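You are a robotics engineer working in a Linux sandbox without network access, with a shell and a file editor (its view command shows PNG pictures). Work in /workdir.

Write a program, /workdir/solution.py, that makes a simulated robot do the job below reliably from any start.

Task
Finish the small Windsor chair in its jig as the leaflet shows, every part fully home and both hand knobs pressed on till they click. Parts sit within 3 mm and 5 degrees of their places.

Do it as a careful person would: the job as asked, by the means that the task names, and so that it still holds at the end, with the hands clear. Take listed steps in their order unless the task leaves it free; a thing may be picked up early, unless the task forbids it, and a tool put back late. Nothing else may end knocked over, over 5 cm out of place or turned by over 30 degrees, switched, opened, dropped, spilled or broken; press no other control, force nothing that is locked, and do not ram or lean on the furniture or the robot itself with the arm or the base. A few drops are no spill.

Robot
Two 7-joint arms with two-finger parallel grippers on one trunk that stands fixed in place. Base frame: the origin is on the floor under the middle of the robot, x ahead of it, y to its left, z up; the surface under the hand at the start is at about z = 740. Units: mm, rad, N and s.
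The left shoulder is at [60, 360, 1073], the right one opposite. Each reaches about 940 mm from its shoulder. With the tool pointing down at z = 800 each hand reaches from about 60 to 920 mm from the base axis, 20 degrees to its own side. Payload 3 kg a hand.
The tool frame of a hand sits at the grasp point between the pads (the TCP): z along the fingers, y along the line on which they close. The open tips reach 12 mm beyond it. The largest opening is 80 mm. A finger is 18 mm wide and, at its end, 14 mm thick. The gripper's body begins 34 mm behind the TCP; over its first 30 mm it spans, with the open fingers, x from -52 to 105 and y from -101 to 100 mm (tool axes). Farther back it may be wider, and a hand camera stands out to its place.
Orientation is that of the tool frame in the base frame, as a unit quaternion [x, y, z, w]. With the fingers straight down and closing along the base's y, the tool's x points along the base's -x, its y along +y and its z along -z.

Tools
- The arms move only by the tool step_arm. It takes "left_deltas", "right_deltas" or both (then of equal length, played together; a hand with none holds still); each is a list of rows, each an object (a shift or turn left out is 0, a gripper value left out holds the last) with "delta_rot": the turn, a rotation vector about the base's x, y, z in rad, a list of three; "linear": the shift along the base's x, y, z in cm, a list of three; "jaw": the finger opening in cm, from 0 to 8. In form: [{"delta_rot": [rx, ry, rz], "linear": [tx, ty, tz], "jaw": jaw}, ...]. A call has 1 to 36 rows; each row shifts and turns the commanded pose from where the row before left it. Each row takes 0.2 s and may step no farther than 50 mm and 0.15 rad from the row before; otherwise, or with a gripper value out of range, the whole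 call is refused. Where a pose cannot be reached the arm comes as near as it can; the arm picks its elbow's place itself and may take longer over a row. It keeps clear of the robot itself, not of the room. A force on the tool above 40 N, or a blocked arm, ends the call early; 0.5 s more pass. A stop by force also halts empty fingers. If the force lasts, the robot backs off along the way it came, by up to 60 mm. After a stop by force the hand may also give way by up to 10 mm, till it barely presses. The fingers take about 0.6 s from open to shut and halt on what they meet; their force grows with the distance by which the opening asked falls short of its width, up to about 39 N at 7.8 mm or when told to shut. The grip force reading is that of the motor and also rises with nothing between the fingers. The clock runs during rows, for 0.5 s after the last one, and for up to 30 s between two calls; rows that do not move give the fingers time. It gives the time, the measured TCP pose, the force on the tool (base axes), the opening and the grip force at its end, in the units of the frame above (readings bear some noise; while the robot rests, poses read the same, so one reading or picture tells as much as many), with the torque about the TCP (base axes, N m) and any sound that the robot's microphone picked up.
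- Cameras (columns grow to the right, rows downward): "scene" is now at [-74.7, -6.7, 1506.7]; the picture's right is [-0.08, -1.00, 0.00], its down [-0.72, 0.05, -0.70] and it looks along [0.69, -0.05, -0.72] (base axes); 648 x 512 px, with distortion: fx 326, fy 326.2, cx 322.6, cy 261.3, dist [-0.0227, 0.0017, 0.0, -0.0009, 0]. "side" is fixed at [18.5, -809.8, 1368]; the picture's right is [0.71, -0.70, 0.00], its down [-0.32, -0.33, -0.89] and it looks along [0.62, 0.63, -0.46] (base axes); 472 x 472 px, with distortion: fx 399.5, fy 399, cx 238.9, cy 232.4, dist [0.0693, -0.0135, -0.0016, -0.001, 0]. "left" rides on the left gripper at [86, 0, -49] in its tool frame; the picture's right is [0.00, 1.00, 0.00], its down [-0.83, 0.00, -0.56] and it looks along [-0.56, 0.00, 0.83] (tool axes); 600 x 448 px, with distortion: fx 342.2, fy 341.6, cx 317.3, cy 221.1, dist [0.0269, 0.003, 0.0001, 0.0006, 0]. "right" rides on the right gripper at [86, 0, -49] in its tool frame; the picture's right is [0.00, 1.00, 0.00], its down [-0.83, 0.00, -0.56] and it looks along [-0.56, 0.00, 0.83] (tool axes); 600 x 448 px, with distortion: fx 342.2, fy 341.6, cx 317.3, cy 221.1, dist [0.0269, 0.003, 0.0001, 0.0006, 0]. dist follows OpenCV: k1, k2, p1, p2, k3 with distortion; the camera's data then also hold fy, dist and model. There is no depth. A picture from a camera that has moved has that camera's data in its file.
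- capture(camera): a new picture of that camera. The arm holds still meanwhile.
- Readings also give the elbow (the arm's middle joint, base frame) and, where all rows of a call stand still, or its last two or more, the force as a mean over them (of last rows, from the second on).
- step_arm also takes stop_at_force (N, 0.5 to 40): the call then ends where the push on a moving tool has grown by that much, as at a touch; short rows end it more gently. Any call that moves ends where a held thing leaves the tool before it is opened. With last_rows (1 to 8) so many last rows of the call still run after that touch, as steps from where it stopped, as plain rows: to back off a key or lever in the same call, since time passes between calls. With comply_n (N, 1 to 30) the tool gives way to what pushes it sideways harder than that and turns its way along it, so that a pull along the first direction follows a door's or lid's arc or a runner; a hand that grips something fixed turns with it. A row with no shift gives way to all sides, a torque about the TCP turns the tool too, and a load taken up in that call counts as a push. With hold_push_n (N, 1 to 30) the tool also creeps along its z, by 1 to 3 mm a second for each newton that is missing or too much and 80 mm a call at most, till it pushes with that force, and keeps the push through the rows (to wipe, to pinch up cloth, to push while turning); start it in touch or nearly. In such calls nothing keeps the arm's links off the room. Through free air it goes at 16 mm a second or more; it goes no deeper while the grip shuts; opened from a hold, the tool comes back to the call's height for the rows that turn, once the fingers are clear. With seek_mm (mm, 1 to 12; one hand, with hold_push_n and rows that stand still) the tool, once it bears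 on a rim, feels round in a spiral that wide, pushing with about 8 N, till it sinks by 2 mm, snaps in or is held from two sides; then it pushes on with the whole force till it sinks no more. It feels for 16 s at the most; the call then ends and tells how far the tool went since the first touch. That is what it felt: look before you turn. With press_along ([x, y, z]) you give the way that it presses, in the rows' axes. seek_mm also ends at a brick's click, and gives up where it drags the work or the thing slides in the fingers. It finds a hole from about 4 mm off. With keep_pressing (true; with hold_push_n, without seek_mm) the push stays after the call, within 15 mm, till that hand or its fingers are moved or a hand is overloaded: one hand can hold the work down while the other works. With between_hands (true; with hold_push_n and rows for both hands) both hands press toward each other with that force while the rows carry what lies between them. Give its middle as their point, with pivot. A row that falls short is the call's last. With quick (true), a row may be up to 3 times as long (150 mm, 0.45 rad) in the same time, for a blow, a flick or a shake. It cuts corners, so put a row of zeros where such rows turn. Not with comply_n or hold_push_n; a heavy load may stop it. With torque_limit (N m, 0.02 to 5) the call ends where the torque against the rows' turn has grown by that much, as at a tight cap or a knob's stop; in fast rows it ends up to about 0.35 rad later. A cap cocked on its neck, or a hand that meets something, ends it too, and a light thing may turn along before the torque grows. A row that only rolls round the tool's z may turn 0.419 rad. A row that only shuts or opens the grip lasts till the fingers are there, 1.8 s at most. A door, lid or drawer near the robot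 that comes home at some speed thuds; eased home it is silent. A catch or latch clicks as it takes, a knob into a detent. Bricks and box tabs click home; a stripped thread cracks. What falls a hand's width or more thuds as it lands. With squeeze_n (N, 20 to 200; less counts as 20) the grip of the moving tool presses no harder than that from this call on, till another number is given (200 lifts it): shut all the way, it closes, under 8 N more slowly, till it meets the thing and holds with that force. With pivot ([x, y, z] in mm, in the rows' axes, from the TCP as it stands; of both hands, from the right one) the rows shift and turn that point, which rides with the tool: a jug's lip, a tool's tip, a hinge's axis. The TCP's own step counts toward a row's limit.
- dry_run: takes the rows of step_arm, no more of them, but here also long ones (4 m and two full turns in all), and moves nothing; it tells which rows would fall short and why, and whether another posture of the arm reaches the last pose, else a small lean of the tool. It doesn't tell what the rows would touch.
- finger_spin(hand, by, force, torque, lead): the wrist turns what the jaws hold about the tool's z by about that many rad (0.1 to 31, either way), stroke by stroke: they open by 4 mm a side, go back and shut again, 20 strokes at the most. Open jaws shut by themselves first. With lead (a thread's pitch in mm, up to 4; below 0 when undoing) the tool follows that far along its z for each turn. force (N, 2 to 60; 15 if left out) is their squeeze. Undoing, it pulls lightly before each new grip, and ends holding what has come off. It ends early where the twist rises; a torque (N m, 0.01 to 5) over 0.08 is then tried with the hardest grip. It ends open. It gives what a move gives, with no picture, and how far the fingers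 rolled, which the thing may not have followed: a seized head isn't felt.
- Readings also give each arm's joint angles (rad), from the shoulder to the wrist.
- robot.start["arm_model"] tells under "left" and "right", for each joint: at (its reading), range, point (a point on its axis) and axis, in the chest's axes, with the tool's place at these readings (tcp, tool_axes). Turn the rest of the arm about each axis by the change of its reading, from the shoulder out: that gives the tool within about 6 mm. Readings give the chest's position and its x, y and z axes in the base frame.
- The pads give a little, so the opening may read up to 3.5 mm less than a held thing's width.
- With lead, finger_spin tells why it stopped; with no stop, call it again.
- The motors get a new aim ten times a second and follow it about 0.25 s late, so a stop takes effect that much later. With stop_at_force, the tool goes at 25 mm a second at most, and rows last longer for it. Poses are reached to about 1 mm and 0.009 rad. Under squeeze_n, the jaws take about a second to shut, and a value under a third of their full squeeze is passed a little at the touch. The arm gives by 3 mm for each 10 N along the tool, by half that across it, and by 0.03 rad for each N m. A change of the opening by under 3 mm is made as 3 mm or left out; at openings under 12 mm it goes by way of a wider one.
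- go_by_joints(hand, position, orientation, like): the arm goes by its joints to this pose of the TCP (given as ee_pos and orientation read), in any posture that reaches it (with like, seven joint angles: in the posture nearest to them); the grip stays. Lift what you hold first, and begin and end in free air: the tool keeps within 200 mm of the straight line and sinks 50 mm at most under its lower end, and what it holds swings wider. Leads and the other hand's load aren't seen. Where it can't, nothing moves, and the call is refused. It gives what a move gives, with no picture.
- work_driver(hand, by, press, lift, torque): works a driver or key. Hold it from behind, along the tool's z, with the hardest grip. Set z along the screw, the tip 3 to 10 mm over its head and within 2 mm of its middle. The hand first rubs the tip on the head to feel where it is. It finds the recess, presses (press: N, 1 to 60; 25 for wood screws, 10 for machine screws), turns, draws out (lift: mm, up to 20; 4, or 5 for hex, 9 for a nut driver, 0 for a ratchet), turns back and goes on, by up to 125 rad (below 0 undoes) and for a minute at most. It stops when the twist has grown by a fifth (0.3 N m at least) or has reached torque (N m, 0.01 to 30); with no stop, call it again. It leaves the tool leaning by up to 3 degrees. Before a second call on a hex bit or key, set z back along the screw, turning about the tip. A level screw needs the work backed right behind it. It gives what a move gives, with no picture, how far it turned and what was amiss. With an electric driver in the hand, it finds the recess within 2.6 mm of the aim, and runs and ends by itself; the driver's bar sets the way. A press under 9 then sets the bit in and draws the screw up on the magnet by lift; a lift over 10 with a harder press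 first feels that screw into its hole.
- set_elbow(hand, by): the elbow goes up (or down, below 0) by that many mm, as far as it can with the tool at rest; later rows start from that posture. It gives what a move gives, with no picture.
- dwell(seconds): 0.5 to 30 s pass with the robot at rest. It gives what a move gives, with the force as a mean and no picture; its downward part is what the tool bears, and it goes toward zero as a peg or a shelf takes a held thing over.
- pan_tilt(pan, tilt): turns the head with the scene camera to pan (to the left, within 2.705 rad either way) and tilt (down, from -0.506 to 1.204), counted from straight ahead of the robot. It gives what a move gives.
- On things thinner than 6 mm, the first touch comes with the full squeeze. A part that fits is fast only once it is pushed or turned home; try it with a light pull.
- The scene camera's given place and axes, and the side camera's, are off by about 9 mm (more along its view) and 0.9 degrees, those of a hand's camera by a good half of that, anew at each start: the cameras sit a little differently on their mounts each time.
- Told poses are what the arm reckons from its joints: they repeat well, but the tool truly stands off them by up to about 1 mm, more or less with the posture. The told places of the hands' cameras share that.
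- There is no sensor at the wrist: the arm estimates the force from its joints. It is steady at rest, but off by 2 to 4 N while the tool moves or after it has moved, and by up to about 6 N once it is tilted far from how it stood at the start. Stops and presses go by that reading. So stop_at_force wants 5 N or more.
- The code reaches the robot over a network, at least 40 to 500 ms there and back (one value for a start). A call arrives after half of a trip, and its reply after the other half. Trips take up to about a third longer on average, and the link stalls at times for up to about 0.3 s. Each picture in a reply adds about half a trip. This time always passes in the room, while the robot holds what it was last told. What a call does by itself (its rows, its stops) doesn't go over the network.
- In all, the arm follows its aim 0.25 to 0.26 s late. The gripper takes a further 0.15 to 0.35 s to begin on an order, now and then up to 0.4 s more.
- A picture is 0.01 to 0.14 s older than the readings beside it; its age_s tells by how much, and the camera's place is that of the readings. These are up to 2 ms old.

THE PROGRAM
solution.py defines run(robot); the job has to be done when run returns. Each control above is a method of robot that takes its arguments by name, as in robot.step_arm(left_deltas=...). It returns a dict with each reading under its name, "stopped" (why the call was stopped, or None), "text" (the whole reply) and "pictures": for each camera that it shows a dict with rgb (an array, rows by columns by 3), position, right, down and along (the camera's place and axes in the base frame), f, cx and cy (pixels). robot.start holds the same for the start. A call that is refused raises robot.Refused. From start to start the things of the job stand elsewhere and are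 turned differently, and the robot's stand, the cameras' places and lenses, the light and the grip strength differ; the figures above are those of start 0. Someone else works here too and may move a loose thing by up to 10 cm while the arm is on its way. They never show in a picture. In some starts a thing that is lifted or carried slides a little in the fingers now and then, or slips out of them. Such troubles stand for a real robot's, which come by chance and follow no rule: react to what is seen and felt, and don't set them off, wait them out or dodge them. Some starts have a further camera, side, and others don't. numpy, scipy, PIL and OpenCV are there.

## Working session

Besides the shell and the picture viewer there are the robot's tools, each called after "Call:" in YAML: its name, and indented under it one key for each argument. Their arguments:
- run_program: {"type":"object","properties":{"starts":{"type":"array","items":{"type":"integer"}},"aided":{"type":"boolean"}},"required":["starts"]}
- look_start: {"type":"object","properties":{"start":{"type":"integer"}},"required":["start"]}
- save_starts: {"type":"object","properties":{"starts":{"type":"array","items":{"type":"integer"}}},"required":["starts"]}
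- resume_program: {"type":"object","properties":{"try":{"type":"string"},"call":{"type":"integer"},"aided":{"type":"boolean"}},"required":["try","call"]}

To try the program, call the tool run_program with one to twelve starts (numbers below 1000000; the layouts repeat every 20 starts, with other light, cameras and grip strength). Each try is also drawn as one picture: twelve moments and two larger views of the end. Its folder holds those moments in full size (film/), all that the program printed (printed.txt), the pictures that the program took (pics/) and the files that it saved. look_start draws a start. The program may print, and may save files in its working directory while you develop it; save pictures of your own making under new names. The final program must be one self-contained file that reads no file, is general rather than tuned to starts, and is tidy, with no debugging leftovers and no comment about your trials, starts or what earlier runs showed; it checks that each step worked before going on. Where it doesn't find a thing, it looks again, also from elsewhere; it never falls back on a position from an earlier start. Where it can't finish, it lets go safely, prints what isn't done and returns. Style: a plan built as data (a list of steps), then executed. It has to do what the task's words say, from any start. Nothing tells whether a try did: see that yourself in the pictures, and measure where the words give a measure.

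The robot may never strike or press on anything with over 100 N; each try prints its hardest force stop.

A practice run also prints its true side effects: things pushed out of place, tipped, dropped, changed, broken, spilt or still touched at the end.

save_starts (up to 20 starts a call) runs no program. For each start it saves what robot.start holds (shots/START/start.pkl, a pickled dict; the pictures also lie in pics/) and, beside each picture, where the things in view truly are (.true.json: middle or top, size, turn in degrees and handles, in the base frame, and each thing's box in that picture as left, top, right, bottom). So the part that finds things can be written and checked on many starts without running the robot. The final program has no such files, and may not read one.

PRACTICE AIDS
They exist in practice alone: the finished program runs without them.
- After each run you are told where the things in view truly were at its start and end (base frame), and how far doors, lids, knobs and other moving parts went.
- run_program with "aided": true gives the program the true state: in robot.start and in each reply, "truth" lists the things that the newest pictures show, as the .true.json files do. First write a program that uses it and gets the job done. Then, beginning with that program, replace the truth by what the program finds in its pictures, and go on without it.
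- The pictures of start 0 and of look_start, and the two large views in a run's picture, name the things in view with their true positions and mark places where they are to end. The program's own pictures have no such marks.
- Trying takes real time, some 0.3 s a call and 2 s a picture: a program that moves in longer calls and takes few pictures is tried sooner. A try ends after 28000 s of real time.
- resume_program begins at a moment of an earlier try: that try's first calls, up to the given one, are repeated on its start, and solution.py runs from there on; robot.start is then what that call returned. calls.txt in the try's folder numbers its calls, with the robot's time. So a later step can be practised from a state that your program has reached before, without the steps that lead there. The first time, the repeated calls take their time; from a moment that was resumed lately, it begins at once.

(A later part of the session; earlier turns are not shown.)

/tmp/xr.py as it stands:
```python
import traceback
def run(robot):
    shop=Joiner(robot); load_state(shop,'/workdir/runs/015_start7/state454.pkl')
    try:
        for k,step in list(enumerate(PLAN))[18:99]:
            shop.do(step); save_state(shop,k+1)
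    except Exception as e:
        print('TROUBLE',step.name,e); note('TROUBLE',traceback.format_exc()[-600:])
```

Call:
run_program:
  starts: [112,113,114,115,116,117,118,119,108,109]

```text
start 112: the program ran to its end; ended at 880 s after 755 calls; force stops 0; side effects: none; picture: runs/019_start112/film.png
truly, at the start (base frame, mm): long spindle middle [611.0, 227.0, 835.0], turned -93.0 degrees; long spindle middle [609.0, 182.0, 835.0], turned -93.0 degrees; long spindle middle [606.0, 137.0, 835.0], turned -93.0 degrees; long spindle middle [604.0, 92.0, 835.0], turned -93.0 degrees; long spindle middle [601.0, 48.0, 835.0], turned -93.0 degrees; short spindle middle [555.0, 208.0, 789.0], turned -93.0 degrees; short spindle middle [553.0, 163.0, 789.0], turned -93.0 degrees; short spindle middle [550.0, 118.0, 789.0], turned -93.0 degrees; short spindle middle [548.0, 73.0, 789.0], turned -93.0 degrees; arm post middle [499.0, 188.0, 793.0], turned -93.0 degrees; arm post middle [494.0, 98.0, 793.0], turned -93.0 degrees; bent arm rail middle [609.0, -470.0, 754.0], turned 88.0 degrees; curved crest rail middle [411.0, -514.0, 755.0], turned 146.0 degrees; walnut leg wedge middle [388.0, 130.0, 759.0], turned -85.0 degrees; walnut leg wedge middle [392.0, 90.0, 759.0], turned -85.0 degrees; walnut leg wedge middle [396.0, 50.0, 759.0], turned -85.0 degrees
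truly, at the end (base frame, mm): long spindle middle [665.0, -148.0, 946.0], turned -131.0 degrees; long spindle middle [660.0, -118.0, 946.0], turned -119.0 degrees; long spindle middle [645.0, -92.0, 946.0], turned -112.0 degrees; long spindle middle [660.0, -179.0, 946.0], turned -98.0 degrees; long spindle middle [645.0, -205.0, 946.0], turned -139.0 degrees; short spindle middle [618.0, -227.0, 900.0], turned 6.0 degrees; short spindle middle [617.0, -70.0, 900.0], turned -20.0 degrees; short spindle middle [584.0, -237.0, 900.0], turned -19.0 degrees; short spindle middle [583.0, -61.0, 900.0], turned -81.0 degrees; arm post middle [541.0, -61.0, 904.0], turned -108.0 degrees; arm post middle [542.0, -237.0, 904.0], turned -89.0 degrees; bent arm rail middle [598.0, -149.0, 937.0], turned -90.0 degrees; curved crest rail middle [648.0, -149.0, 1035.0], turned -90.0 degrees; walnut leg wedge middle [519.0, -97.0, 878.0], turned -90.0 degrees; walnut leg wedge middle [519.0, -201.0, 878.0], turned -90.0 degrees; walnut leg wedge middle [603.0, -113.0, 877.0], turned -90.0 degrees
wedge 1 of 4: the wedge isn't where it was
crest rail 1 of 1: the crest rail isn't where it was
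DONE

start 113: the program ran to its end; ended at 891 s after 715 calls; force stops 0; side effects: none; picture: runs/019_start113/film.png
truly, at the start (base frame, mm): long spindle middle [664.0, 256.0, 835.0], turned -104.0 degrees; long spindle middle [653.0, 212.0, 835.0], turned -104.0 degrees; long spindle middle [642.0, 169.0, 835.0], turned -104.0 degrees; long spindle middle [631.0, 125.0, 835.0], turned -104.0 degrees; long spindle middle [620.0, 81.0, 835.0], turned -104.0 degrees; short spindle middle [605.0, 247.0, 789.0], turned -104.0 degrees; short spindle middle [594.0, 204.0, 789.0], turned -104.0 degrees; short spindle middle [584.0, 160.0, 789.0], turned -104.0 degrees; short spindle middle [573.0, 116.0, 789.0], turned -104.0 degrees; arm post middle [547.0, 239.0, 793.0], turned -104.0 degrees; arm post middle [525.0, 152.0, 793.0], turned -104.0 degrees; bent arm rail middle [621.0, -368.0, 758.0], turned -88.0 degrees; curved crest rail middle [435.0, -495.0, 755.0], turned -165.0 degrees; walnut leg wedge middle [417.0, 284.0, 759.0], turned -93.0 degrees; walnut leg wedge middle [415.0, 244.0, 759.0], turned -93.0 degrees; walnut hand knob middle [467.0, -317.0, 748.0], turned 139.0 degrees
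truly, at the end (base frame, mm): long spindle middle [646.0, -44.0, 946.0], turned -120.0 degrees; long spindle middle [661.0, -70.0, 946.0], turned -162.0 degrees; long spindle middle [667.0, -100.0, 946.0], turned 175.0 degrees; long spindle middle [661.0, -130.0, 946.0], turned 165.0 degrees; long spindle middle [646.0, -157.0, 946.0], turned -148.0 degrees; short spindle middle [618.0, -179.0, 900.0], turned 28.0 degrees; short spindle middle [618.0, -22.0, 900.0], turned -7.0 degrees; short spindle middle [584.0, -188.0, 900.0], turned -13.0 degrees; short spindle middle [585.0, -12.0, 900.0], turned -85.0 degrees; arm post middle [542.0, -12.0, 904.0], turned -130.0 degrees; arm post middle [542.0, -188.0, 905.0], turned -99.0 degrees; bent arm rail middle [599.0, -100.0, 937.0], turned -90.0 degrees; curved crest rail middle [649.0, -101.0, 1035.0], turned -90.0 degrees; walnut leg wedge middle [604.0, -64.0, 877.0], turned -90.0 degrees; walnut leg wedge middle [521.0, -48.0, 878.0], turned -90.0 degrees; walnut leg wedge middle [521.0, -152.0, 878.0], turned -90.0 degrees
DONE

start 114: the program ran to its end; ended at 878 s after 710 calls; force stops 0; side effects: none; picture: runs/019_start114/film.png
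truly, at the start (base frame, mm): long spindle middle [543.0, 323.0, 835.0], turned -88.0 degrees; long spindle middle [545.0, 278.0, 835.0], turned -88.0 degrees; long spindle middle [546.0, 233.0, 835.0], turned -88.0 degrees; long spindle middle [548.0, 188.0, 835.0], turned -88.0 degrees; long spindle middle [549.0, 143.0, 835.0], turned -88.0 degrees; short spindle middle [489.0, 298.0, 789.0], turned -88.0 degrees; short spindle middle [491.0, 253.0, 789.0], turned -88.0 degrees; short spindle middle [492.0, 208.0, 789.0], turned -88.0 degrees; short spindle middle [494.0, 164.0, 789.0], turned -88.0 degrees; arm post middle [435.0, 274.0, 793.0], turned -88.0 degrees; arm post middle [438.0, 184.0, 793.0], turned -88.0 degrees; bent arm rail middle [592.0, -384.0, 756.0], turned 173.0 degrees; curved crest rail middle [421.0, -296.0, 755.0], turned -74.0 degrees; walnut leg wedge middle [338.0, 286.0, 759.0], turned -73.0 degrees; walnut leg wedge middle [349.0, 247.0, 759.0], turned -73.0 degrees; walnut leg wedge middle [361.0, 209.0, 759.0], turned -73.0 degrees
truly, at the end (base frame, mm): long spindle middle [611.0, -80.0, 946.0], turned -138.0 degrees; long spindle middle [616.0, -50.0, 946.0], turned -116.0 degrees; long spindle middle [611.0, -20.0, 946.0], turned -96.0 degrees; long spindle middle [595.0, 6.0, 946.0], turned -93.0 degrees; long spindle middle [596.0, -107.0, 946.0], turned -74.0 degrees; short spindle middle [568.0, -129.0, 900.0], turned 27.0 degrees; short spindle middle [567.0, 28.0, 900.0], turned -7.0 degrees; short spindle middle [533.0, 37.0, 900.0], turned -119.0 degrees; short spindle middle [535.0, -138.0, 900.0], turned -39.0 degrees; arm post middle [491.0, 37.0, 905.0], turned -112.0 degrees; arm post middle [493.0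, -139.0, 904.0], turned -99.0 degrees; bent arm rail middle [549.0, -51.0, 937.0], turned -90.0 degrees; curved crest rail middle [598.0, -51.0, 1035.0], turned -90.0 degrees; walnut leg wedge middle [470.0, -103.0, 878.0], turned -89.0 degrees; walnut leg wedge middle [554.0, -15.0, 877.0], turned -89.0 degrees; walnut leg wedge middle [554.0, -86.0, 877.0], turned -89.0 degrees
DONE

start 115: the program ran to its end; ended at 954 s after 806 calls; force stops 0; side effects: none; picture: runs/019_start115/film.png
truly, at the start (base frame, mm): long spindle middle [500.0, 433.0, 835.0], turned -68.0 degrees; long spindle middle [517.0, 391.0, 835.0], turned -68.0 degrees; long spindle middle [533.0, 349.0, 835.0], turned -68.0 degrees; long spindle middle [550.0, 308.0, 835.0], turned -68.0 degrees; long spindle middle [567.0, 266.0, 835.0], turned -68.0 degrees; short spindle middle [457.0, 392.0, 789.0], turned -68.0 degrees; short spindle middle [474.0, 350.0, 789.0], turned -68.0 degrees; short spindle middle [491.0, 308.0, 789.0], turned -68.0 degrees; short spindle middle [507.0, 266.0, 789.0], turned -68.0 degrees; arm post middle [415.0, 350.0, 793.0], turned -68.0 degrees; arm post middle [448.0, 267.0, 793.0], turned -68.0 degrees; bent arm rail middle [534.0, -245.0, 758.0], turned -93.0 degrees; curved crest rail middle [334.0, -166.0, 755.0], turned -62.0 degrees; walnut leg wedge middle [306.0, 420.0, 759.0], turned -88.0 degrees; walnut leg wedge middle [307.0, 380.0, 759.0], turned -88.0 degrees; walnut leg wedge middle [308.0, 340.0, 759.0], turned -88.0 degrees
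truly, at the end (base frame, mm): long spindle middle [545.0, 106.0, 946.0], turned -125.0 degrees; long spindle middle [560.0, 80.0, 946.0], turned -157.0 degrees; long spindle middle [566.0, 50.0, 946.0], turned -82.0 degrees; long spindle middle [560.0, 19.0, 946.0], turned -37.0 degrees; long spindle middle [545.0, -7.0, 946.0], turned -84.0 degrees; short spindle middle [517.0, -29.0, 900.0], turned 40.0 degrees; short spindle middle [517.0, 128.0, 900.0], turned -3.0 degrees; short spindle middle [483.0, -38.0, 900.0], turned -1.0 degrees; arm post middle [441.0, 138.0, 904.0], turned -89.0 degrees; arm post middle [441.0, -38.0, 904.0], turned -120.0 degrees; bent arm rail middle [499.0, 50.0, 937.0], turned -90.0 degrees; curved crest rail middle [548.0, 49.0, 1035.0], turned -90.0 degrees; walnut leg wedge middle [419.0, 102.0, 878.0], turned -90.0 degrees; walnut leg wedge middle [419.0, -2.0, 878.0], turned -90.0 degrees; walnut leg wedge middle [503.0, 86.0, 877.0], turned -90.0 degrees; walnut leg wedge middle [503.0, 14.0, 877.0], turned -90.0 degrees
hand knob 2 of 2: there is no clear way for the left hand
hand knob 2 of 2: there is no clear way for the left hand
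DONE

start 116: the program ran to its end; ended at 869 s after 696 calls; force stops 0; side effects: none; picture: runs/019_start116/film.png
truly, at the start (base frame, mm): long spindle middle [579.0, 332.0, 835.0], turned -75.0 degrees; long spindle middle [591.0, 289.0, 835.0], turned -75.0 degrees; long spindle middle [602.0, 245.0, 835.0], turned -75.0 degrees; long spindle middle [614.0, 202.0, 835.0], turned -75.0 degrees; long spindle middle [625.0, 158.0, 835.0], turned -75.0 degrees; short spindle middle [532.0, 296.0, 789.0], turned -75.0 degrees; short spindle middle [543.0, 253.0, 789.0], turned -75.0 degrees; short spindle middle [555.0, 209.0, 789.0], turned -75.0 degrees; short spindle middle [567.0, 166.0, 789.0], turned -75.0 degrees; arm post middle [484.0, 260.0, 793.0], turned -75.0 degrees; arm post middle [508.0, 173.0, 793.0], turned -75.0 degrees; bent arm rail middle [655.0, -363.0, 751.0], turned -128.0 degrees; curved crest rail middle [485.0, -330.0, 755.0], turned -90.0 degrees; walnut leg wedge middle [408.0, 322.0, 759.0], turned -90.0 degrees; walnut leg wedge middle [408.0, 282.0, 759.0], turned -90.0 degrees; walnut leg wedge middle [408.0, 242.0, 759.0], turned -90.0 degrees
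truly, at the end (base frame, mm): long spindle middle [665.0, -50.0, 946.0], turned -119.0 degrees; long spindle middle [660.0, -20.0, 946.0], turned -96.0 degrees; long spindle middle [644.0, 6.0, 946.0], turned -90.0 degrees; long spindle middle [645.0, -107.0, 946.0], turned -62.0 degrees; long spindle middle [660.0, -80.0, 946.0], turned -137.0 degrees; short spindle middle [617.0, -129.0, 900.0], turned 34.0 degrees; short spindle middle [616.0, 28.0, 900.0], turned 0.0 degrees; short spindle middle [584.0, -138.0, 900.0], turned -18.0 degrees; short spindle middle [583.0, 37.0, 900.0], turned -16.0 degrees; arm post middle [541.0, 37.0, 905.0], turned -89.0 degrees; arm post middle [541.0, -139.0, 904.0], turned -80.0 degrees; bent arm rail middle [598.0, -50.0, 937.0], turned -90.0 degrees; curved crest rail middle [647.0, -50.0, 1035.0], turned -90.0 degrees; walnut leg wedge middle [518.0, 1.0, 878.0], turned -90.0 degrees; walnut leg wedge middle [519.0, -103.0, 878.0], turned -90.0 degrees; walnut leg wedge middle [603.0, -15.0, 877.0], turned -91.0 degrees
DONE

start 117: the program ran to its end; ended at 761 s after 675 calls; force stops 0; side effects: none; picture: runs/019_start117/film.png
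truly, at the start (base frame, mm): long spindle middle [786.0, 404.0, 835.0], turned -89.0 degrees; long spindle middle [787.0, 359.0, 835.0], turned -89.0 degrees; long spindle middle [788.0, 314.0, 835.0], turned -89.0 degrees; long spindle middle [790.0, 269.0, 835.0], turned -89.0 degrees; long spindle middle [791.0, 224.0, 835.0], turned -89.0 degrees; short spindle middle [732.0, 380.0, 789.0], turned -89.0 degrees; short spindle middle [733.0, 335.0, 789.0], turned -89.0 degrees; short spindle middle [734.0, 290.0, 789.0], turned -89.0 degrees; short spindle middle [735.0, 245.0, 789.0], turned -89.0 degrees; arm post middle [677.0, 356.0, 793.0], turned -89.0 degrees; arm post middle [680.0, 266.0, 793.0], turned -89.0 degrees; bent arm rail middle [790.0, -284.0, 752.0], turned 40.0 degrees; curved crest rail middle [509.0, -249.0, 755.0], turned -91.0 degrees; walnut leg wedge middle [609.0, 350.0, 759.0], turned -109.0 degrees; walnut leg wedge middle [596.0, 312.0, 759.0], turned -109.0 degrees; walnut leg wedge middle [583.0, 274.0, 759.0], turned -109.0 degrees
truly, at the end (base frame, mm): long spindle middle [745.0, 56.0, 946.0], turned -117.0 degrees; long spindle middle [760.0, 29.0, 946.0], turned -170.0 degrees; long spindle middle [765.0, -1.0, 946.0], turned -180.0 degrees; long spindle middle [759.0, -31.0, 946.0], turned 176.0 degrees; long spindle middle [744.0, -57.0, 946.0], turned -138.0 degrees; short spindle middle [717.0, -79.0, 900.0], turned 27.0 degrees; short spindle middle [683.0, 88.0, 900.0], turned -116.0 degrees; short spindle middle [683.0, -88.0, 900.0], turned -2.0 degrees; short spindle middle [717.0, 78.0, 900.0], turned 153.0 degrees; arm post middle [641.0, 88.0, 905.0], turned -123.0 degrees; arm post middle [641.0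, -88.0, 904.0], turned -90.0 degrees; bent arm rail middle [698.0, 0.0, 937.0], turned -90.0 degrees; curved crest rail middle [747.0, -1.0, 1035.0], turned -91.0 degrees; walnut leg wedge middle [619.0, 52.0, 878.0], turned -90.0 degrees; walnut leg wedge middle [619.0, -52.0, 878.0], turned -90.0 degrees; walnut leg wedge middle [703.0, 36.0, 877.0], turned -90.0 degrees
DONE

start 118: the program ran to its end; ended at 236 s after 201 calls; force stops 0; side effects: none; picture: runs/019_start118/film.png
truly, at the start (base frame, mm): long spindle middle [606.0, 326.0, 835.0], turned -114.0 degrees; long spindle middle [588.0, 285.0, 835.0], turned -114.0 degrees; long spindle middle [570.0, 244.0, 835.0], turned -114.0 degrees; long spindle middle [551.0, 203.0, 835.0], turned -114.0 degrees; long spindle middle [533.0, 162.0, 835.0], turned -114.0 degrees; short spindle middle [547.0, 328.0, 789.0], turned -114.0 degrees; short spindle middle [529.0, 287.0, 789.0], turned -114.0 degrees; short spindle middle [510.0, 246.0, 789.0], turned -114.0 degrees; short spindle middle [492.0, 205.0, 789.0], turned -114.0 degrees; arm post middle [488.0, 330.0, 793.0], turned -114.0 degrees; arm post middle [451.0, 248.0, 793.0], turned -114.0 degrees; bent arm rail middle [557.0, -279.0, 758.0], turned -95.0 degrees; curved crest rail middle [348.0, -169.0, 755.0], turned -92.0 degrees; walnut hand knob middle [385.0, 38.0, 748.0], turned 43.0 degrees; walnut hand knob middle [432.0, -262.0, 748.0], turned -31.0 degrees; small windsor chair middle [531.0, 0.0, 808.0], turned -90.0 degrees
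truly, at the end (base frame, mm): long spindle middle [606.0, 326.0, 835.0], turned -114.0 degrees; long spindle middle [588.0, 285.0, 835.0], turned -114.0 degrees; long spindle middle [570.0, 244.0, 835.0], turned -114.0 degrees; long spindle middle [551.0, 203.0, 835.0], turned -114.0 degrees; long spindle middle [533.0, 162.0, 835.0], turned -114.0 degrees; short spindle middle [547.0, 328.0, 789.0], turned -114.0 degrees; short spindle middle [529.0, 287.0, 789.0], turned -114.0 degrees; short spindle middle [510.0, 246.0, 789.0], turned -114.0 degrees; short spindle middle [492.0, 205.0, 789.0], turned -114.0 degrees; arm post middle [488.0, 330.0, 793.0], turned -114.0 degrees; arm post middle [451.0, 248.0, 793.0], turned -114.0 degrees; bent arm rail middle [557.0, -279.0, 758.0], turned -95.0 degrees; curved crest rail middle [348.0, -169.0, 755.0], turned -92.0 degrees; walnut leg wedge middle [466.0, -54.0, 877.0], turned -89.0 degrees; walnut leg wedge middle [554.0, 36.0, 878.0], turned -90.0 degrees; walnut leg wedge middle [553.0, -35.0, 877.0], turned -90.0 degrees
wedge 3 of 4: the wedge isn't in its place
TROUBLE wedge 3 of 4 index 5 is out of bounds for axis 0 with size 5

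start 119: the program ran to its end; ended at 1026 s after 773 calls; force stops 0; side effects: none; picture: runs/019_start119/film.png
truly, at the start (base frame, mm): long spindle middle [640.0, 261.0, 835.0], turned -101.0 degrees; long spindle middle [631.0, 217.0, 835.0], turned -101.0 degrees; long spindle middle [623.0, 173.0, 835.0], turned -101.0 degrees; long spindle middle [614.0, 129.0, 835.0], turned -101.0 degrees; long spindle middle [605.0, 85.0, 835.0], turned -101.0 degrees; short spindle middle [582.0, 250.0, 789.0], turned -101.0 degrees; short spindle middle [573.0, 206.0, 789.0], turned -101.0 degrees; short spindle middle [564.0, 162.0, 789.0], turned -101.0 degrees; short spindle middle [556.0, 117.0, 789.0], turned -101.0 degrees; arm post middle [524.0, 238.0, 793.0], turned -101.0 degrees; arm post middle [506.0, 150.0, 793.0], turned -101.0 degrees; bent arm rail middle [533.0, -424.0, 758.0], turned -75.0 degrees; curved crest rail middle [360.0, -305.0, 755.0], turned -93.0 degrees; walnut leg wedge middle [388.0, 260.0, 759.0], turned -96.0 degrees; walnut leg wedge middle [383.0, 220.0, 759.0], turned -96.0 degrees; walnut leg wedge middle [379.0, 180.0, 759.0], turned -96.0 degrees
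truly, at the end (base frame, mm): long spindle middle [595.0, -45.0, 946.0], turned -129.0 degrees; long spindle middle [610.0, -71.0, 946.0], turned -157.0 degrees; long spindle middle [616.0, -102.0, 946.0], turned 178.0 degrees; long spindle middle [611.0, -132.0, 946.0], turned 157.0 degrees; long spindle middle [595.0, -158.0, 946.0], turned -152.0 degrees; short spindle middle [568.0, -180.0, 900.0], turned 30.0 degrees; short spindle middle [568.0, -23.0, 900.0], turned -21.0 degrees; short spindle middle [534.0, -14.0, 900.0], turned -119.0 degrees; short spindle middle [534.0, -190.0, 900.0], turned -30.0 degrees; arm post middle [492.0, -14.0, 905.0], turned -121.0 degrees; arm post middle [492.0, -190.0, 905.0], turned -90.0 degrees; bent arm rail middle [549.0, -102.0, 937.0], turned -90.0 degrees; curved crest rail middle [598.0, -101.0, 1035.0], turned -90.0 degrees; walnut leg wedge middle [554.0, -138.0, 877.0], turned -90.0 degrees; walnut leg wedge middle [554.0, -66.0, 877.0], turned -90.0 degrees; walnut leg wedge middle [469.0, -50.0, 878.0], turned -90.0 degrees
hand knob 2 of 2: the hand knob can't be made out in the fingers
DONE

start 108: the program ran to its end; ended at 964 s after 713 calls; force stops 0; side effects: none; picture: runs/019_start108/film.png
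truly, at the start (base frame, mm): long spindle middle [558.0, 395.0, 835.0], turned -83.0 degrees; long spindle middle [564.0, 351.0, 835.0], turned -83.0 degrees; long spindle middle [570.0, 306.0, 835.0], turned -83.0 degrees; long spindle middle [576.0, 261.0, 835.0], turned -83.0 degrees; long spindle middle [582.0, 217.0, 835.0], turned -83.0 degrees; short spindle middle [507.0, 366.0, 789.0], turned -83.0 degrees; short spindle middle [513.0, 321.0, 789.0], turned -83.0 degrees; short spindle middle [518.0, 277.0, 789.0], turned -83.0 degrees; short spindle middle [524.0, 232.0, 789.0], turned -83.0 degrees; arm post middle [455.0, 336.0, 793.0], turned -83.0 degrees; arm post middle [467.0, 247.0, 793.0], turned -83.0 degrees; bent arm rail middle [613.0, -265.0, 749.0], turned 95.0 degrees; curved crest rail middle [391.0, -397.0, 755.0], turned 3.0 degrees; walnut leg wedge middle [352.0, 324.0, 759.0], turned -93.0 degrees; walnut leg wedge middle [350.0, 284.0, 759.0], turned -93.0 degrees; walnut leg wedge middle [347.0, 244.0, 759.0], turned -93.0 degrees
truly, at the end (base frame, mm): long spindle middle [611.0, -30.0, 946.0], turned -140.0 degrees; long spindle middle [617.0, 0.0, 946.0], turned -120.0 degrees; long spindle middle [611.0, 30.0, 946.0], turned -97.0 degrees; long spindle middle [596.0, 56.0, 946.0], turned -105.0 degrees; long spindle middle [596.0, -57.0, 946.0], turned -75.0 degrees; short spindle middle [568.0, -78.0, 900.0], turned 38.0 degrees; short spindle middle [568.0, 78.0, 900.0], turned -7.0 degrees; short spindle middle [534.0, -88.0, 900.0], turned -38.0 degrees; arm post middle [492.0, 88.0, 904.0], turned -102.0 degrees; arm post middle [492.0, -88.0, 904.0], turned -98.0 degrees; bent arm rail middle [550.0, 0.0,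 937.0], turned -90.0 degrees; curved crest rail middle [599.0, 0.0, 1035.0], turned -90.0 degrees; walnut leg wedge middle [470.0, 52.0, 878.0], turned -90.0 degrees; walnut leg wedge middle [470.0, -52.0, 878.0], turned -90.0 degrees; walnut leg wedge middle [554.0, 36.0, 877.0], turned -90.0 degrees; walnut leg wedge middle [554.0, -36.0, 878.0], turned -90.0 degrees
crest rail 1 of 1: the crest rail isn't where it was
DONE

start 109: the program ran to its end; ended at 754 s after 669 calls; force stops 0; side effects: none; picture: runs/019_start109/film.png
truly, at the start (base frame, mm): long spindle middle [640.0, 347.0, 835.0], turned -88.0 degrees; long spindle middle [641.0, 302.0, 835.0], turned -88.0 degrees; long spindle middle [643.0, 257.0, 835.0], turned -88.0 degrees; long spindle middle [644.0, 212.0, 835.0], turned -88.0 degrees; long spindle middle [645.0, 167.0, 835.0], turned -88.0 degrees; short spindle middle [586.0, 323.0, 789.0], turned -88.0 degrees; short spindle middle [587.0, 278.0, 789.0], turned -88.0 degrees; short spindle middle [588.0, 233.0, 789.0], turned -88.0 degrees; short spindle middle [589.0, 188.0, 789.0], turned -88.0 degrees; arm post middle [531.0, 299.0, 793.0], turned -88.0 degrees; arm post middle [534.0, 209.0, 793.0], turned -88.0 degrees; bent arm rail middle [646.0, -298.0, 758.0], turned -86.0 degrees; curved crest rail middle [484.0, -372.0, 755.0], turned -93.0 degrees; walnut leg wedge middle [449.0, 308.0, 759.0], turned -106.0 degrees; walnut leg wedge middle [438.0, 269.0, 759.0], turned -106.0 degrees; walnut leg wedge middle [427.0, 231.0, 759.0], turned -106.0 degrees
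truly, at the end (base frame, mm): long spindle middle [660.0, -20.0, 946.0], turned -96.0 degrees; long spindle middle [645.0, 7.0, 946.0], turned -116.0 degrees; long spindle middle [666.0, -50.0, 946.0], turned -179.0 degrees; long spindle middle [660.0, -80.0, 946.0], turned 169.0 degrees; long spindle middle [645.0, -107.0, 946.0], turned -160.0 degrees; short spindle middle [618.0, -128.0, 900.0], turned 37.0 degrees; short spindle middle [617.0, 28.0, 900.0], turned 1.0 degrees; short spindle middle [584.0, 38.0, 900.0], turned -118.0 degrees; short spindle middle [584.0, -138.0, 900.0], turned -39.0 degrees; arm post middle [541.0, 38.0, 904.0], turned -112.0 degrees; arm post middle [542.0, -138.0, 904.0], turned -99.0 degrees; bent arm rail middle [599.0, -50.0, 937.0], turned -90.0 degrees; curved crest rail middle [648.0, -50.0, 1035.0], turned -90.0 degrees; walnut leg wedge middle [519.0, 2.0, 878.0], turned -90.0 degrees; walnut leg wedge middle [520.0, -102.0, 878.0], turned -89.0 degrees; walnut leg wedge middle [604.0, -14.0, 878.0], turned -90.0 degrees
DONE
```

```bash
cd /workdir; ls; wc -l src/*.py; cat mk.sh; cat x6.py; cat res.sh; python3 stats.py 019 | head -80
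```

```text
ba0.pkl
ba0.py
base.py
chairs.pkl
dev.py
last.sh
m1.py
m2.py
m3.py
m4.py
m5.py
mk.sh
mont.py
pics
res.sh
runs
shots
solution.py
src
src_017
src_old
start0
stats.py
t.py
t1.py
tr.py
v
vis.py
x1.py
x2.py
x3.py
x4.py
x5.py
x6.py
x7.py
xs.py
  174 src/a_geom.py
  114 src/b_kit.py
  229 src/c_vision.py
  277 src/d_arm.py
   28 src/e_cal.py
  178 src/f_plan.py
  248 src/g_shop.py
  285 src/h_job.py
   52 src/z_dbg.py
 1585 total
#!/bin/bash
cat /workdir/src/[a-y]_*.py /workdir/src/z_dbg.py $1 > /workdir/solution.py
import traceback
def run(robot):
    shop=DBG['shop']=Joiner(robot); step=None
    try:
        shop.survey(); save_state(shop,0)
        for k,step in enumerate(PLAN):
            shop.do(step); save_state(shop,k+1)
        for h in (shop.worker,shop.other(shop.worker)): shop.park(h)
        print('DONE')
    except Exception as e:
        print('TROUBLE',step and step.name,e); note('TROUBLE',traceback.format_exc()[-900:]); save_state(shop,99)
#!/bin/bash
# res.sh <run dir> <steps done> : builds a solution that resumes from that state; prints the call number
n=$(grep "STATE $2\$" runs/$1/log.txt | tail -1 | sed 's/\[\([0-9]*\) .*/\1/')
f=$(printf "/workdir/runs/$1/state%03d.pkl" $n)
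cat > /tmp/xr.py <<F
import traceback
def run(robot):
    shop=DBG['shop']=Joiner(robot); load_state(shop,'$f')
    try:
        for k,step in list(enumerate(PLAN))[$2:${3:-99}]:
            shop.do(step); save_state(shop,k+1)
    except Exception as e:
        print('TROUBLE',step.name,e); note('TROUBLE',traceback.format_exc()[-600:])
F
./mk.sh /tmp/xr.py; echo call $n
019_start112 wedge 1 of 4 right cos [142 1 0.73 [-3.81  0.6   2.14 -0.21  1.35 -0.13]
019_start112 long spindle 2 of 5 ri [307 3 0.86 [ 1.77  0.28  2.23  0.26 -0.71  0.  ]
019_start113 wedge 3 of 4 right cos [188 2 0.94 [-3.25 -0.68  2.23 -0.24  1.44  0.05]
019_start113 wedge 4 of 4 right cos [231 2 0.98 [-4.29 -0.22  2.25 -0.22  2.02  0.02]
019_start113 hand knob 2 of 2 right [661 8 0.47 [-0.52 -0.42  0.58  0.03 -0.01  0.  ]
019_start114 long spindle 2 of 5 le [274 3 0.67 [ 0.51  0.05 -2.36  0.02 -0.13 -0.  ]
019_start114 long spindle 2 of 5 le [286 341s cpu37] pushed 15 {'seek_mm': 4} 10.38 [-1.2  0.8  9.6] 5.80
019_start114 arm rail 1 of 1 right  [564 6 0.8 [-1.72  0.42 -1.23 -0.24  4.09  0.25]
019_start115 hand knob 2 of 2 right [743 8 0.52 [ 1.72 -0.08  3.59 -0.01  0.35 -0.  ]
019_start116 arm rail 1 of 1 right  [564 7 0.88 [ 0.68  0.06 -0.81 -0.15  2.66 -0.09]
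019_start117 hand knob 2 of 2 right [619 7 0.75 [-2.8   0.49  1.13  0.08 -0.43  0.  ]
019_start117 crest rail 1 of 1 righ [652 7 0.7 [ 1.95  4.28  1.72  1.67  0.44 -0.4 ]
019_start118 wedge 3 of 4 right cos [181 1 0.65 [-1.72  0.31  2.69 -0.04  0.67  0.17]
019_start118 wedge 3 of 4 right cos [189 221s cpu27] pushed 15 {'seek_mm': 4} 0.42 [ 2.8 -0.7  7.8] 13.40
019_start119 arm post 1 of 2 left c [498 6 0.49 [ 0.76 -0.13  0.15 -0.17 -0.46 -0.  ]
019_start119 hand knob 1 of 2 left  [616 8 0.53 [-0.59 -0.08  4.44  0.15  0.49  0.  ]
019_start119 hand knob 2 of 2 right [679 8 0.19 [-0.23  0.05 -0.13  0.11  0.09  0.  ]
019_start119 hand knob 2 of 2 right [714 9 0.48 [ 0.41  0.31 -0.03 -0.6   0.31 -0.  ]
wedge 39 share [0.65 0.75 0.88 0.99 1.  ] low [-1.31 -0.99  0.11 11.2  11.68] push [-2.25 -1.52 -0.63  9.2  10.16] 
   set [0.24 0.83 0.95 0.97 1.  ] offz [-0.9  -0.68 -0.34 -0.07  5.69] offxy [0.06 0.18 0.49 1.26 1.61]
long spindle 45 share [0.63 0.74 0.89 0.96 0.97] low [-0.9  -0.61 -0.29  0.35 19.95] push [-10.45  -0.79  -0.39   3.71  19.75] 
   set [0.68 0.81 0.91 0.95 0.98] offz [-1.33 -0.89 -0.38  0.22  1.03] offxy [0.08 0.29 0.62 1.14 1.35]
short spindle 36 share [0.64 0.8  0.86 0.95 0.98] low [-1.99 -0.65  0.16 16.81 18.82] push [-8.99 -1.57 -0.29  0.91 18.15] 
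   set [0.7  0.8  0.87 0.92 0.95] offz [-0.39  0.17  0.77  1.28  1.61] offxy [0.05 0.28 0.53 1.02 1.73]
arm post 18 share [0.49 0.75 0.85 0.91 0.92] low [-0.75 -0.61  0.06 16.36 16.92] push [-1.99 -0.96 -0.34 -0.01  0.52] 
   set [0.78 0.82 0.87 0.93 0.94] offz [-0.87 -0.22  0.    0.24  0.54] offxy [0.13 0.22 0.35 0.55 0.76]
arm rail 9 share [0.8  0.81 0.88 0.93 0.94] low [-0.83 -0.38  0.04  0.18  0.19] push [-1.3  -0.6  -0.19  0.29  0.37] 
   set [0.79 0.8  0.87 0.88 0.92] offz [-0.28 -0.14  0.31  0.9   1.75] offxy [0.12 0.27 0.83 1.2  1.62]
hand knob 21 share [0.19 0.49 0.73 0.79 0.87] low [-0.29  0.7   1.1   2.61  7.44] push [-4.97 -3.   -1.84  0.52  1.38] 
   set [0.67 0.75 0.83 0.89 0.95] offz [-0.39 -0.15  0.29  0.86  1.05] offxy [0.13 0.29 0.54 1.11 1.62]
crest rail 11 share [0.7  0.74 0.83 0.94 0.96] low [-1.05 -0.48 -0.14  0.56  0.62] push [-1.68 -1.39 -0.99 -0.29  0.08] 
   set [0.8  0.81 0.86 0.91 0.93] offz [-0.54 -0.44  0.03  0.54  0.64] offxy [0.13 0.32 0.65 0.9  1.26]
```

```bash
cd /workdir; cat src/a_geom.py src/b_kit.py
```

```text
"""Finishes the small Windsor chair in its jig, in the order that the leaflet shows."""
import copy
import heapq
from dataclasses import dataclass
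from functools import cache, cached_property
from itertools import islice, product

import cv2
import numpy as np
from scipy import fft, ndimage
from scipy.optimize import least_squares
from scipy.spatial import cKDTree
from scipy.spatial.transform import Rotation

X, Y, Z = np.eye(3)


# ---------------------------------------------------------------- poses

def unit(v):
    v = np.asarray(v, float)
    return v / np.maximum(np.linalg.norm(v, axis=-1, keepdims=True), 1e-12)


def turn(rotvec):
    return Rotation.from_rotvec(rotvec).as_matrix()


def about(axis, degrees):
    return turn(np.asarray(axis, float) * np.radians(degrees))


def wrap(degrees):
    return (degrees + 180) % 360 - 180


def bearing(v):
    return float(np.degrees(np.arctan2(v[1], v[0])))


def angle_between(a, b):
    return float(np.degrees(np.arccos(np.clip(unit(a) @ unit(b), -1, 1))))


def swing(a, b):
    """The smallest turn that takes direction a to direction b."""
    axis = np.cross(a, b)
    return about(unit(axis) if np.linalg.norm(axis) > 1e-9 else X, angle_between(a, b))


class Pose:
    """A place p (mm) and axes R; pose(points) maps points out of that frame."""

    def __init__(self, p=(0, 0, 0), R=np.eye(3)):
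        self.p, self.R = np.array(p, float), np.array(R, float)

    def __call__(self, points):
        return np.asarray(points, float) @ self.R.T + self.p

    def __mul__(self, other):
        return Pose(self(other.p), self.R @ other.R)

    def inverse(self):
        return Pose(-self.p @ self.R, self.R.T)

    def local(self, points):
        return (np.asarray(points, float) - self.p) @ self.R

    def shifted(self, by):
        return Pose(self.p + by, self.R)

    def nudged(self, d):
        return Pose(self.p + d[:3], turn(d[3:]) @ self.R)

    def to(self, other):
        """Shift and rotation vector that lead to the other pose."""
        return np.r_[other.p - self.p, Rotation.from_matrix(other.R @ self.R.T).as_rotvec()]

    def near(self, other, mm):
        """Whether the other pose is within so many mm, a turn counting as at 200 mm from its axis."""
        return np.linalg.norm(self.to(other) * (1, 1, 1, 200, 200, 200)) < mm

    @property
    def yaw(self):
        return bearing(self.R[:, 0])

    @property
    def lean(self):
        return angle_between(self.R[:, 2], Z)


def level(x, y, z, yaw=0.0):
    return Pose((x, y, z), about(Z, yaw))


def hand_axes(azimuth, tilt=0.0):
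    """Fingers down, then tipped toward the azimuth by tilt; the camera trails behind."""
    return about(Z, azimuth) @ about(Y, -tilt) @ np.diag([-1.0, 1.0, -1.0])


# ---------------------------------------------------------------- shapes

class Solid:
    """A closed surface of stacked rings: bottom to top, each counter-clockwise."""

    def __init__(self, rings):
        v = self.rings = np.asarray(rings, float)
        beside = np.roll(v, -1, 1)
        self.quads = np.stack([v[:-1], beside[:-1], beside[1:], v[1:]], 2)
        self.normals = unit(np.cross(beside[1:] - v[:-1], v[1:] - beside[:-1]))
        self.middles = self.quads.mean(2)

    def contour(self, eye):
        """Ends of the edges between faces turned to and from the eye, with the face in front on their left."""
        front = ((eye - self.middles) * self.normals).sum(-1) > 0
        beside = np.roll(front, -1, 1)
        above = np.vstack([front[1:], front[-1:]])
        q = self.quads
        pairs = [q[front & ~beside][:, [1, 2]], q[~front & beside][:, [2, 1]],
                 q[front & ~above][:, [2, 3]], q[~front & above][:, [3, 2]]]
        return np.concatenate(pairs), q[front]

    def cloud(self, spacing=6.0):
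        """Points spread over the surface."""
        points = []
        for a, b, c, d in self.quads.reshape(-1, 4, 3):
            nu = int(max(np.linalg.norm(b - a), np.linalg.norm(c - d)) / spacing) + 2
            nv = int(max(np.linalg.norm(d - a), np.linalg.norm(c - b)) / spacing) + 2
            points.append(np.linspace(np.linspace(a, b, nu), np.linspace(d, c, nu), nv).reshape(-1, 3))
        points = np.concatenate(points)
        return points[np.unique(np.round(points / (0.6 * spacing)), axis=0, return_index=True)[1]]


def heading(degrees):
    a = np.radians(degrees)
    return np.stack([np.cos(a), np.sin(a), np.zeros_like(a)], -1)


def lathe(profile, at=(0, 0, 0), sides=24):
    """A turned part from (height, radius) pairs."""
    profile = [(profile[0][0], 0)] + list(profile) + [(profile[-1][0], 0)]
    ring = heading(np.arange(sides) * 360 / sides)
    return Solid([ring * r + h * Z + at for h, r in profile])


def rod(foot, top, radius):
    ring = radius * heading(np.arange(0.0, 360, 30))
    return Solid([0 * ring + foot, ring + foot, ring + top, 0 * ring + top])


def slab(profile, at=(0, 0, 0)):
    """A four-sided part from (height, half size in x, half size in y)."""
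    profile = [(profile[0][0], 0, 0)] + list(profile) + [(profile[-1][0], 0, 0)]
    corners = np.array([[1, -1, 0], [1, 1, 0], [-1, 1, 0], [-1, -1, 0]])
    return Solid([corners * (a, b, 0) + h * Z + at for h, a, b in profile])


def box(x, y, z):
    """A block that spans these ranges."""
    return slab([(h, (x[1] - x[0]) / 2, (y[1] - y[0]) / 2) for h in z], (np.mean(x), np.mean(y), 0))


def bow(span, arms, profile):
    """A rail bent round the seat's back, with straight arms and round ends, from (height, half width) pairs."""
    angles = np.linspace(-span, span, int(span / 2.5) + 1)
    line = list(BOW_CENTRE + BOW_RADIUS * heading(angles))
    if arms:
        line = [line[0] - arms * X] + line + [line[-1] - arms * X]
        angles = np.r_[-span, angles, span]
    cap = np.array([45, 90, 135])
    line = np.array(line + line[-1:] * 3 + line[::-1] + line[:1] * 3)
    out = heading(np.r_[angles, span + cap, angles[::-1] + 180, 180 - span + cap])
    profile = [(profile[0][0], 0)] + list(profile) + [(profile[-1][0], 0)]
    return Solid([line + out * w + h * Z for h, w in profile])


# ---------------------------------------------------------------- the kit
# The seat's frame lies in its top, midway between the legs; x points to the back of the chair.

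BOW_CENTRE, BOW_RADIUS = np.array([16.0, 0, 0]), 88.0
BENCH = -135.0
LEG_ENDS = np.array([[42, -36, 0], [42, 36, 0], [-42, -52, 0], [-42, 52, 0]], float)
FEET = np.array([[97, -76, -125], [97, 76, -125], [-72, -95, -125], [-72, 95, -125]], float)
LONG_HOLES = BOW_CENTRE + BOW_RADIUS * heading(np.array([-40.0, -20, 0, 20, 40]))
SHORT_HOLES = BOW_CENTRE + BOW_RADIUS * heading(np.array([-63.0, 63, -86, 86]))
POST_HOLES = np.array([[-20, -88, 0], [-20, 88, 0]], float)

PALE, CHERRY, WALNUT, LEG_END, WHITE = (1.3, 0, -1), (1.5, -0.5, -1), (1, -0.7, -0.6), (0.3, -1, 0), (1, 1, 1)


@dataclass(eq=False)
class Shape:
    """Solids in the thing's own frame, and the mix of red, green and blue that is stronger on it than around it."""
    solids: list
    tint: tuple = PALE
    spacing: float = 6.0

    @cached_property
    def points(self):
        return np.concatenate([s.cloud(self.spacing) for s in self.solids])

    @cached_property
    def plain(self):
        """The same shape, to be seen against any background."""
        return Shape(self.solids, None, self.spacing)

    def stencil(self, ring, height):
        """One level outline of each solid, for a thing that stands at this height."""
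        return [(s.rings[ring] + height * Z, self.tint) for s in self.solids]


def seat_outline():
    half = list(BOW_CENTRE + 105 * heading(np.arange(0.0, 81, 10)))
    half += [(-53, 111, 0), (-69, 106, 0), (-79, 91, 0), (-84, 45, 0)]
    half = np.array(half, float)
    return np.vstack([half, half[:0:-1] * (1, -1, 1)])


SEAT = Shape([Solid([seat_outline() * s + h * Z for h, s in [(-24, 0), (-24, 1), (0, 1), (0, 0)]])])
DISCS = Shape([lathe([(-0.01, 9.5), (0, 9.5)], at, 48) for at in LEG_ENDS], LEG_END)
JIG = Shape([box((-97, 125), (-122, 122), (BENCH, BENCH + 10))]
            + [rod(foot, end + 0.2 * (foot - end), 12) for foot, end in zip(FEET, LEG_ENDS)], spacing=10)
RACK = Shape([box((-75, 75), (-109, 109), (0, 18))], WALNUT, 9)
BLOCK = Shape([box((-17.5, 17.5), (-85, 85), (0, 16))])
REST = Shape([box((-6, 6), (-105, 105), (0, 10)), box((6, 134), (-6, 6), (0, 10))], WALNUT)
LEAFLET = Shape([Solid([box((x, 150), (-225, 225), (h, h)).rings[k]
                        for k, x, h in [(0, 0, 0), (1, 0, 0), (2, 90, 275), (3, 90, 275)]])], WHITE, 16)
OTHER_KIT = Shape([box((-80, 80), (-62, 62), (0, 20)), box((-62, 62), (-42, 42), (20, 190))], WALNUT, 12)
UNEXPLORED = Shape([box((-200, 190), (-500, 450), (50, 60)), box((190, 300), (-500, 300), (125, 135))], spacing=20)


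@dataclass(eq=False)
class Hold:
    """A way to grip a part: the tool's pose in the part's frame, the width there, and how much worse it is than the best."""
    tool: Pose
    width: float
    cost: float


def holds(point, width, tilts, azimuths=(0,), cost=0.0):
    return [Hold(Pose(point, hand_axes(a, t)), width, cost + (t / 45) ** 2) for a in azimuths for t in tilts]


def bow_holds(angle, height, width, tilts, cost):
    point = BOW_CENTRE + BOW_RADIUS * heading(float(angle)) + height * Z
    return holds(point, width, tilts, (angle - 90, angle + 90), cost)


@dataclass(eq=False)
class Kind:
    """A kind of part: how it looks, how it may be gripped, the turns about its z that leave it the same,
    how far it travels from first meeting the chair till it is home, and the push that takes it there."""
    name: str
    shape: Shape
    holds: list
    spins: tuple
    stroke: float
    push: float


ROUND, LEANS, BOTH_WAYS = tuple(range(0, 360, 10)), (-15, 0, 10, 20, 30, 40, 50, 60), (-30, -15, 0, 15, 30)
SPINDLE_BODY = [(0, 3.1), (1.2, 3.95), (18, 3.95), (38, 6.1), (52, 5.9), (74, 5.2), (74, 3.6)]
POST_BODY = [(0, 4), (1.2, 4.9), (20, 4.9), (20, 6), (22.5, 7.9), (26.5, 6.4), (33, 9), (42.5, 9.1), (59, 6),
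             (66, 8.7), (74, 8.7), (74, 4.4), (92, 4.4), (95, 2.6)]

WEDGE = Kind("wedge", Shape([slab([(0, 0.9, 7), (29, 2.5, 7)])], (-1, -0.5, 0)),
             holds(29 * Z, 14, (0,)) + holds(30 * Z, 14, (-20, -10, 10, 20), cost=0.3) + holds(31 * Z, 14, (-30, 30), cost=0.6),
             (0, 180), 13, 15)
LONG = Kind("long spindle", Shape([lathe(SPINDLE_BODY + [(172, 3.6), (178, 1.2)])]),
            holds(158 * Z, 7.2, LEANS), ROUND, 18, 15)
SHORT = Kind("short spindle", Shape([lathe(SPINDLE_BODY + [(80, 3.5), (85.5, 1.2)])]),
             holds(62 * Z, 12, LEANS), ROUND, 18, 15)
POST = Kind("arm post", Shape([lathe(POST_BODY)], CHERRY), holds(68 * Z, 17.2, LEANS), ROUND, 18, 15)
RAIL = Kind("arm rail", Shape([bow(90, 46, [(0, 9.5), (1, 10.5), (11, 10.5), (12, 9.5)])]),
            [hold for height, cost in [(7, 0), (11, 0.3), (14.5, 0.8)] for side in (-1, 1)
             for hold in holds((0, 88 * side, height), 21, BOTH_WAYS, (0, 180), cost + 0.2)
             + bow_holds(75 * side, height, 21, BOTH_WAYS, cost)], (0,), 103, 15)
KNOB = Kind("hand knob", Shape([lathe([(0, 9.4), (2, 10.4), (10, 10.5), (13, 9.1), (16, 4.8)])], WALNUT),
            holds(14 * Z, 21, (0,)) + holds(15.5 * Z, 21, (-15, 15), cost=1) + holds(17 * Z, 21, (30,), cost=3),
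            ROUND, 10, 18)
CREST = Kind("crest rail", Shape([bow(53.8, 0, [(0, 8), (1, 9), (28.5, 9), (30, 7.5)])]),
             [hold for angle in (-36, -24, -12, 0, 12, 24, 36)
              for hold in bow_holds(angle, 18, 18, BOTH_WAYS, (angle / 25) ** 2)], (0,), 15, 18)

IN_RACK = ([(LONG, level(55, y, 6)) for y in (-90, -45, 0, 45, 90)]
           + [(SHORT, level(0, y, 6)) for y in (-67.5, -22.5, 22.5, 67.5)]
           + [(POST, level(-55, y, 6)) for y in (-45, 45)])
IN_BLOCK = [(WEDGE, level(0, y, 5)) for y in (-60, -20, 20, 60)]
```

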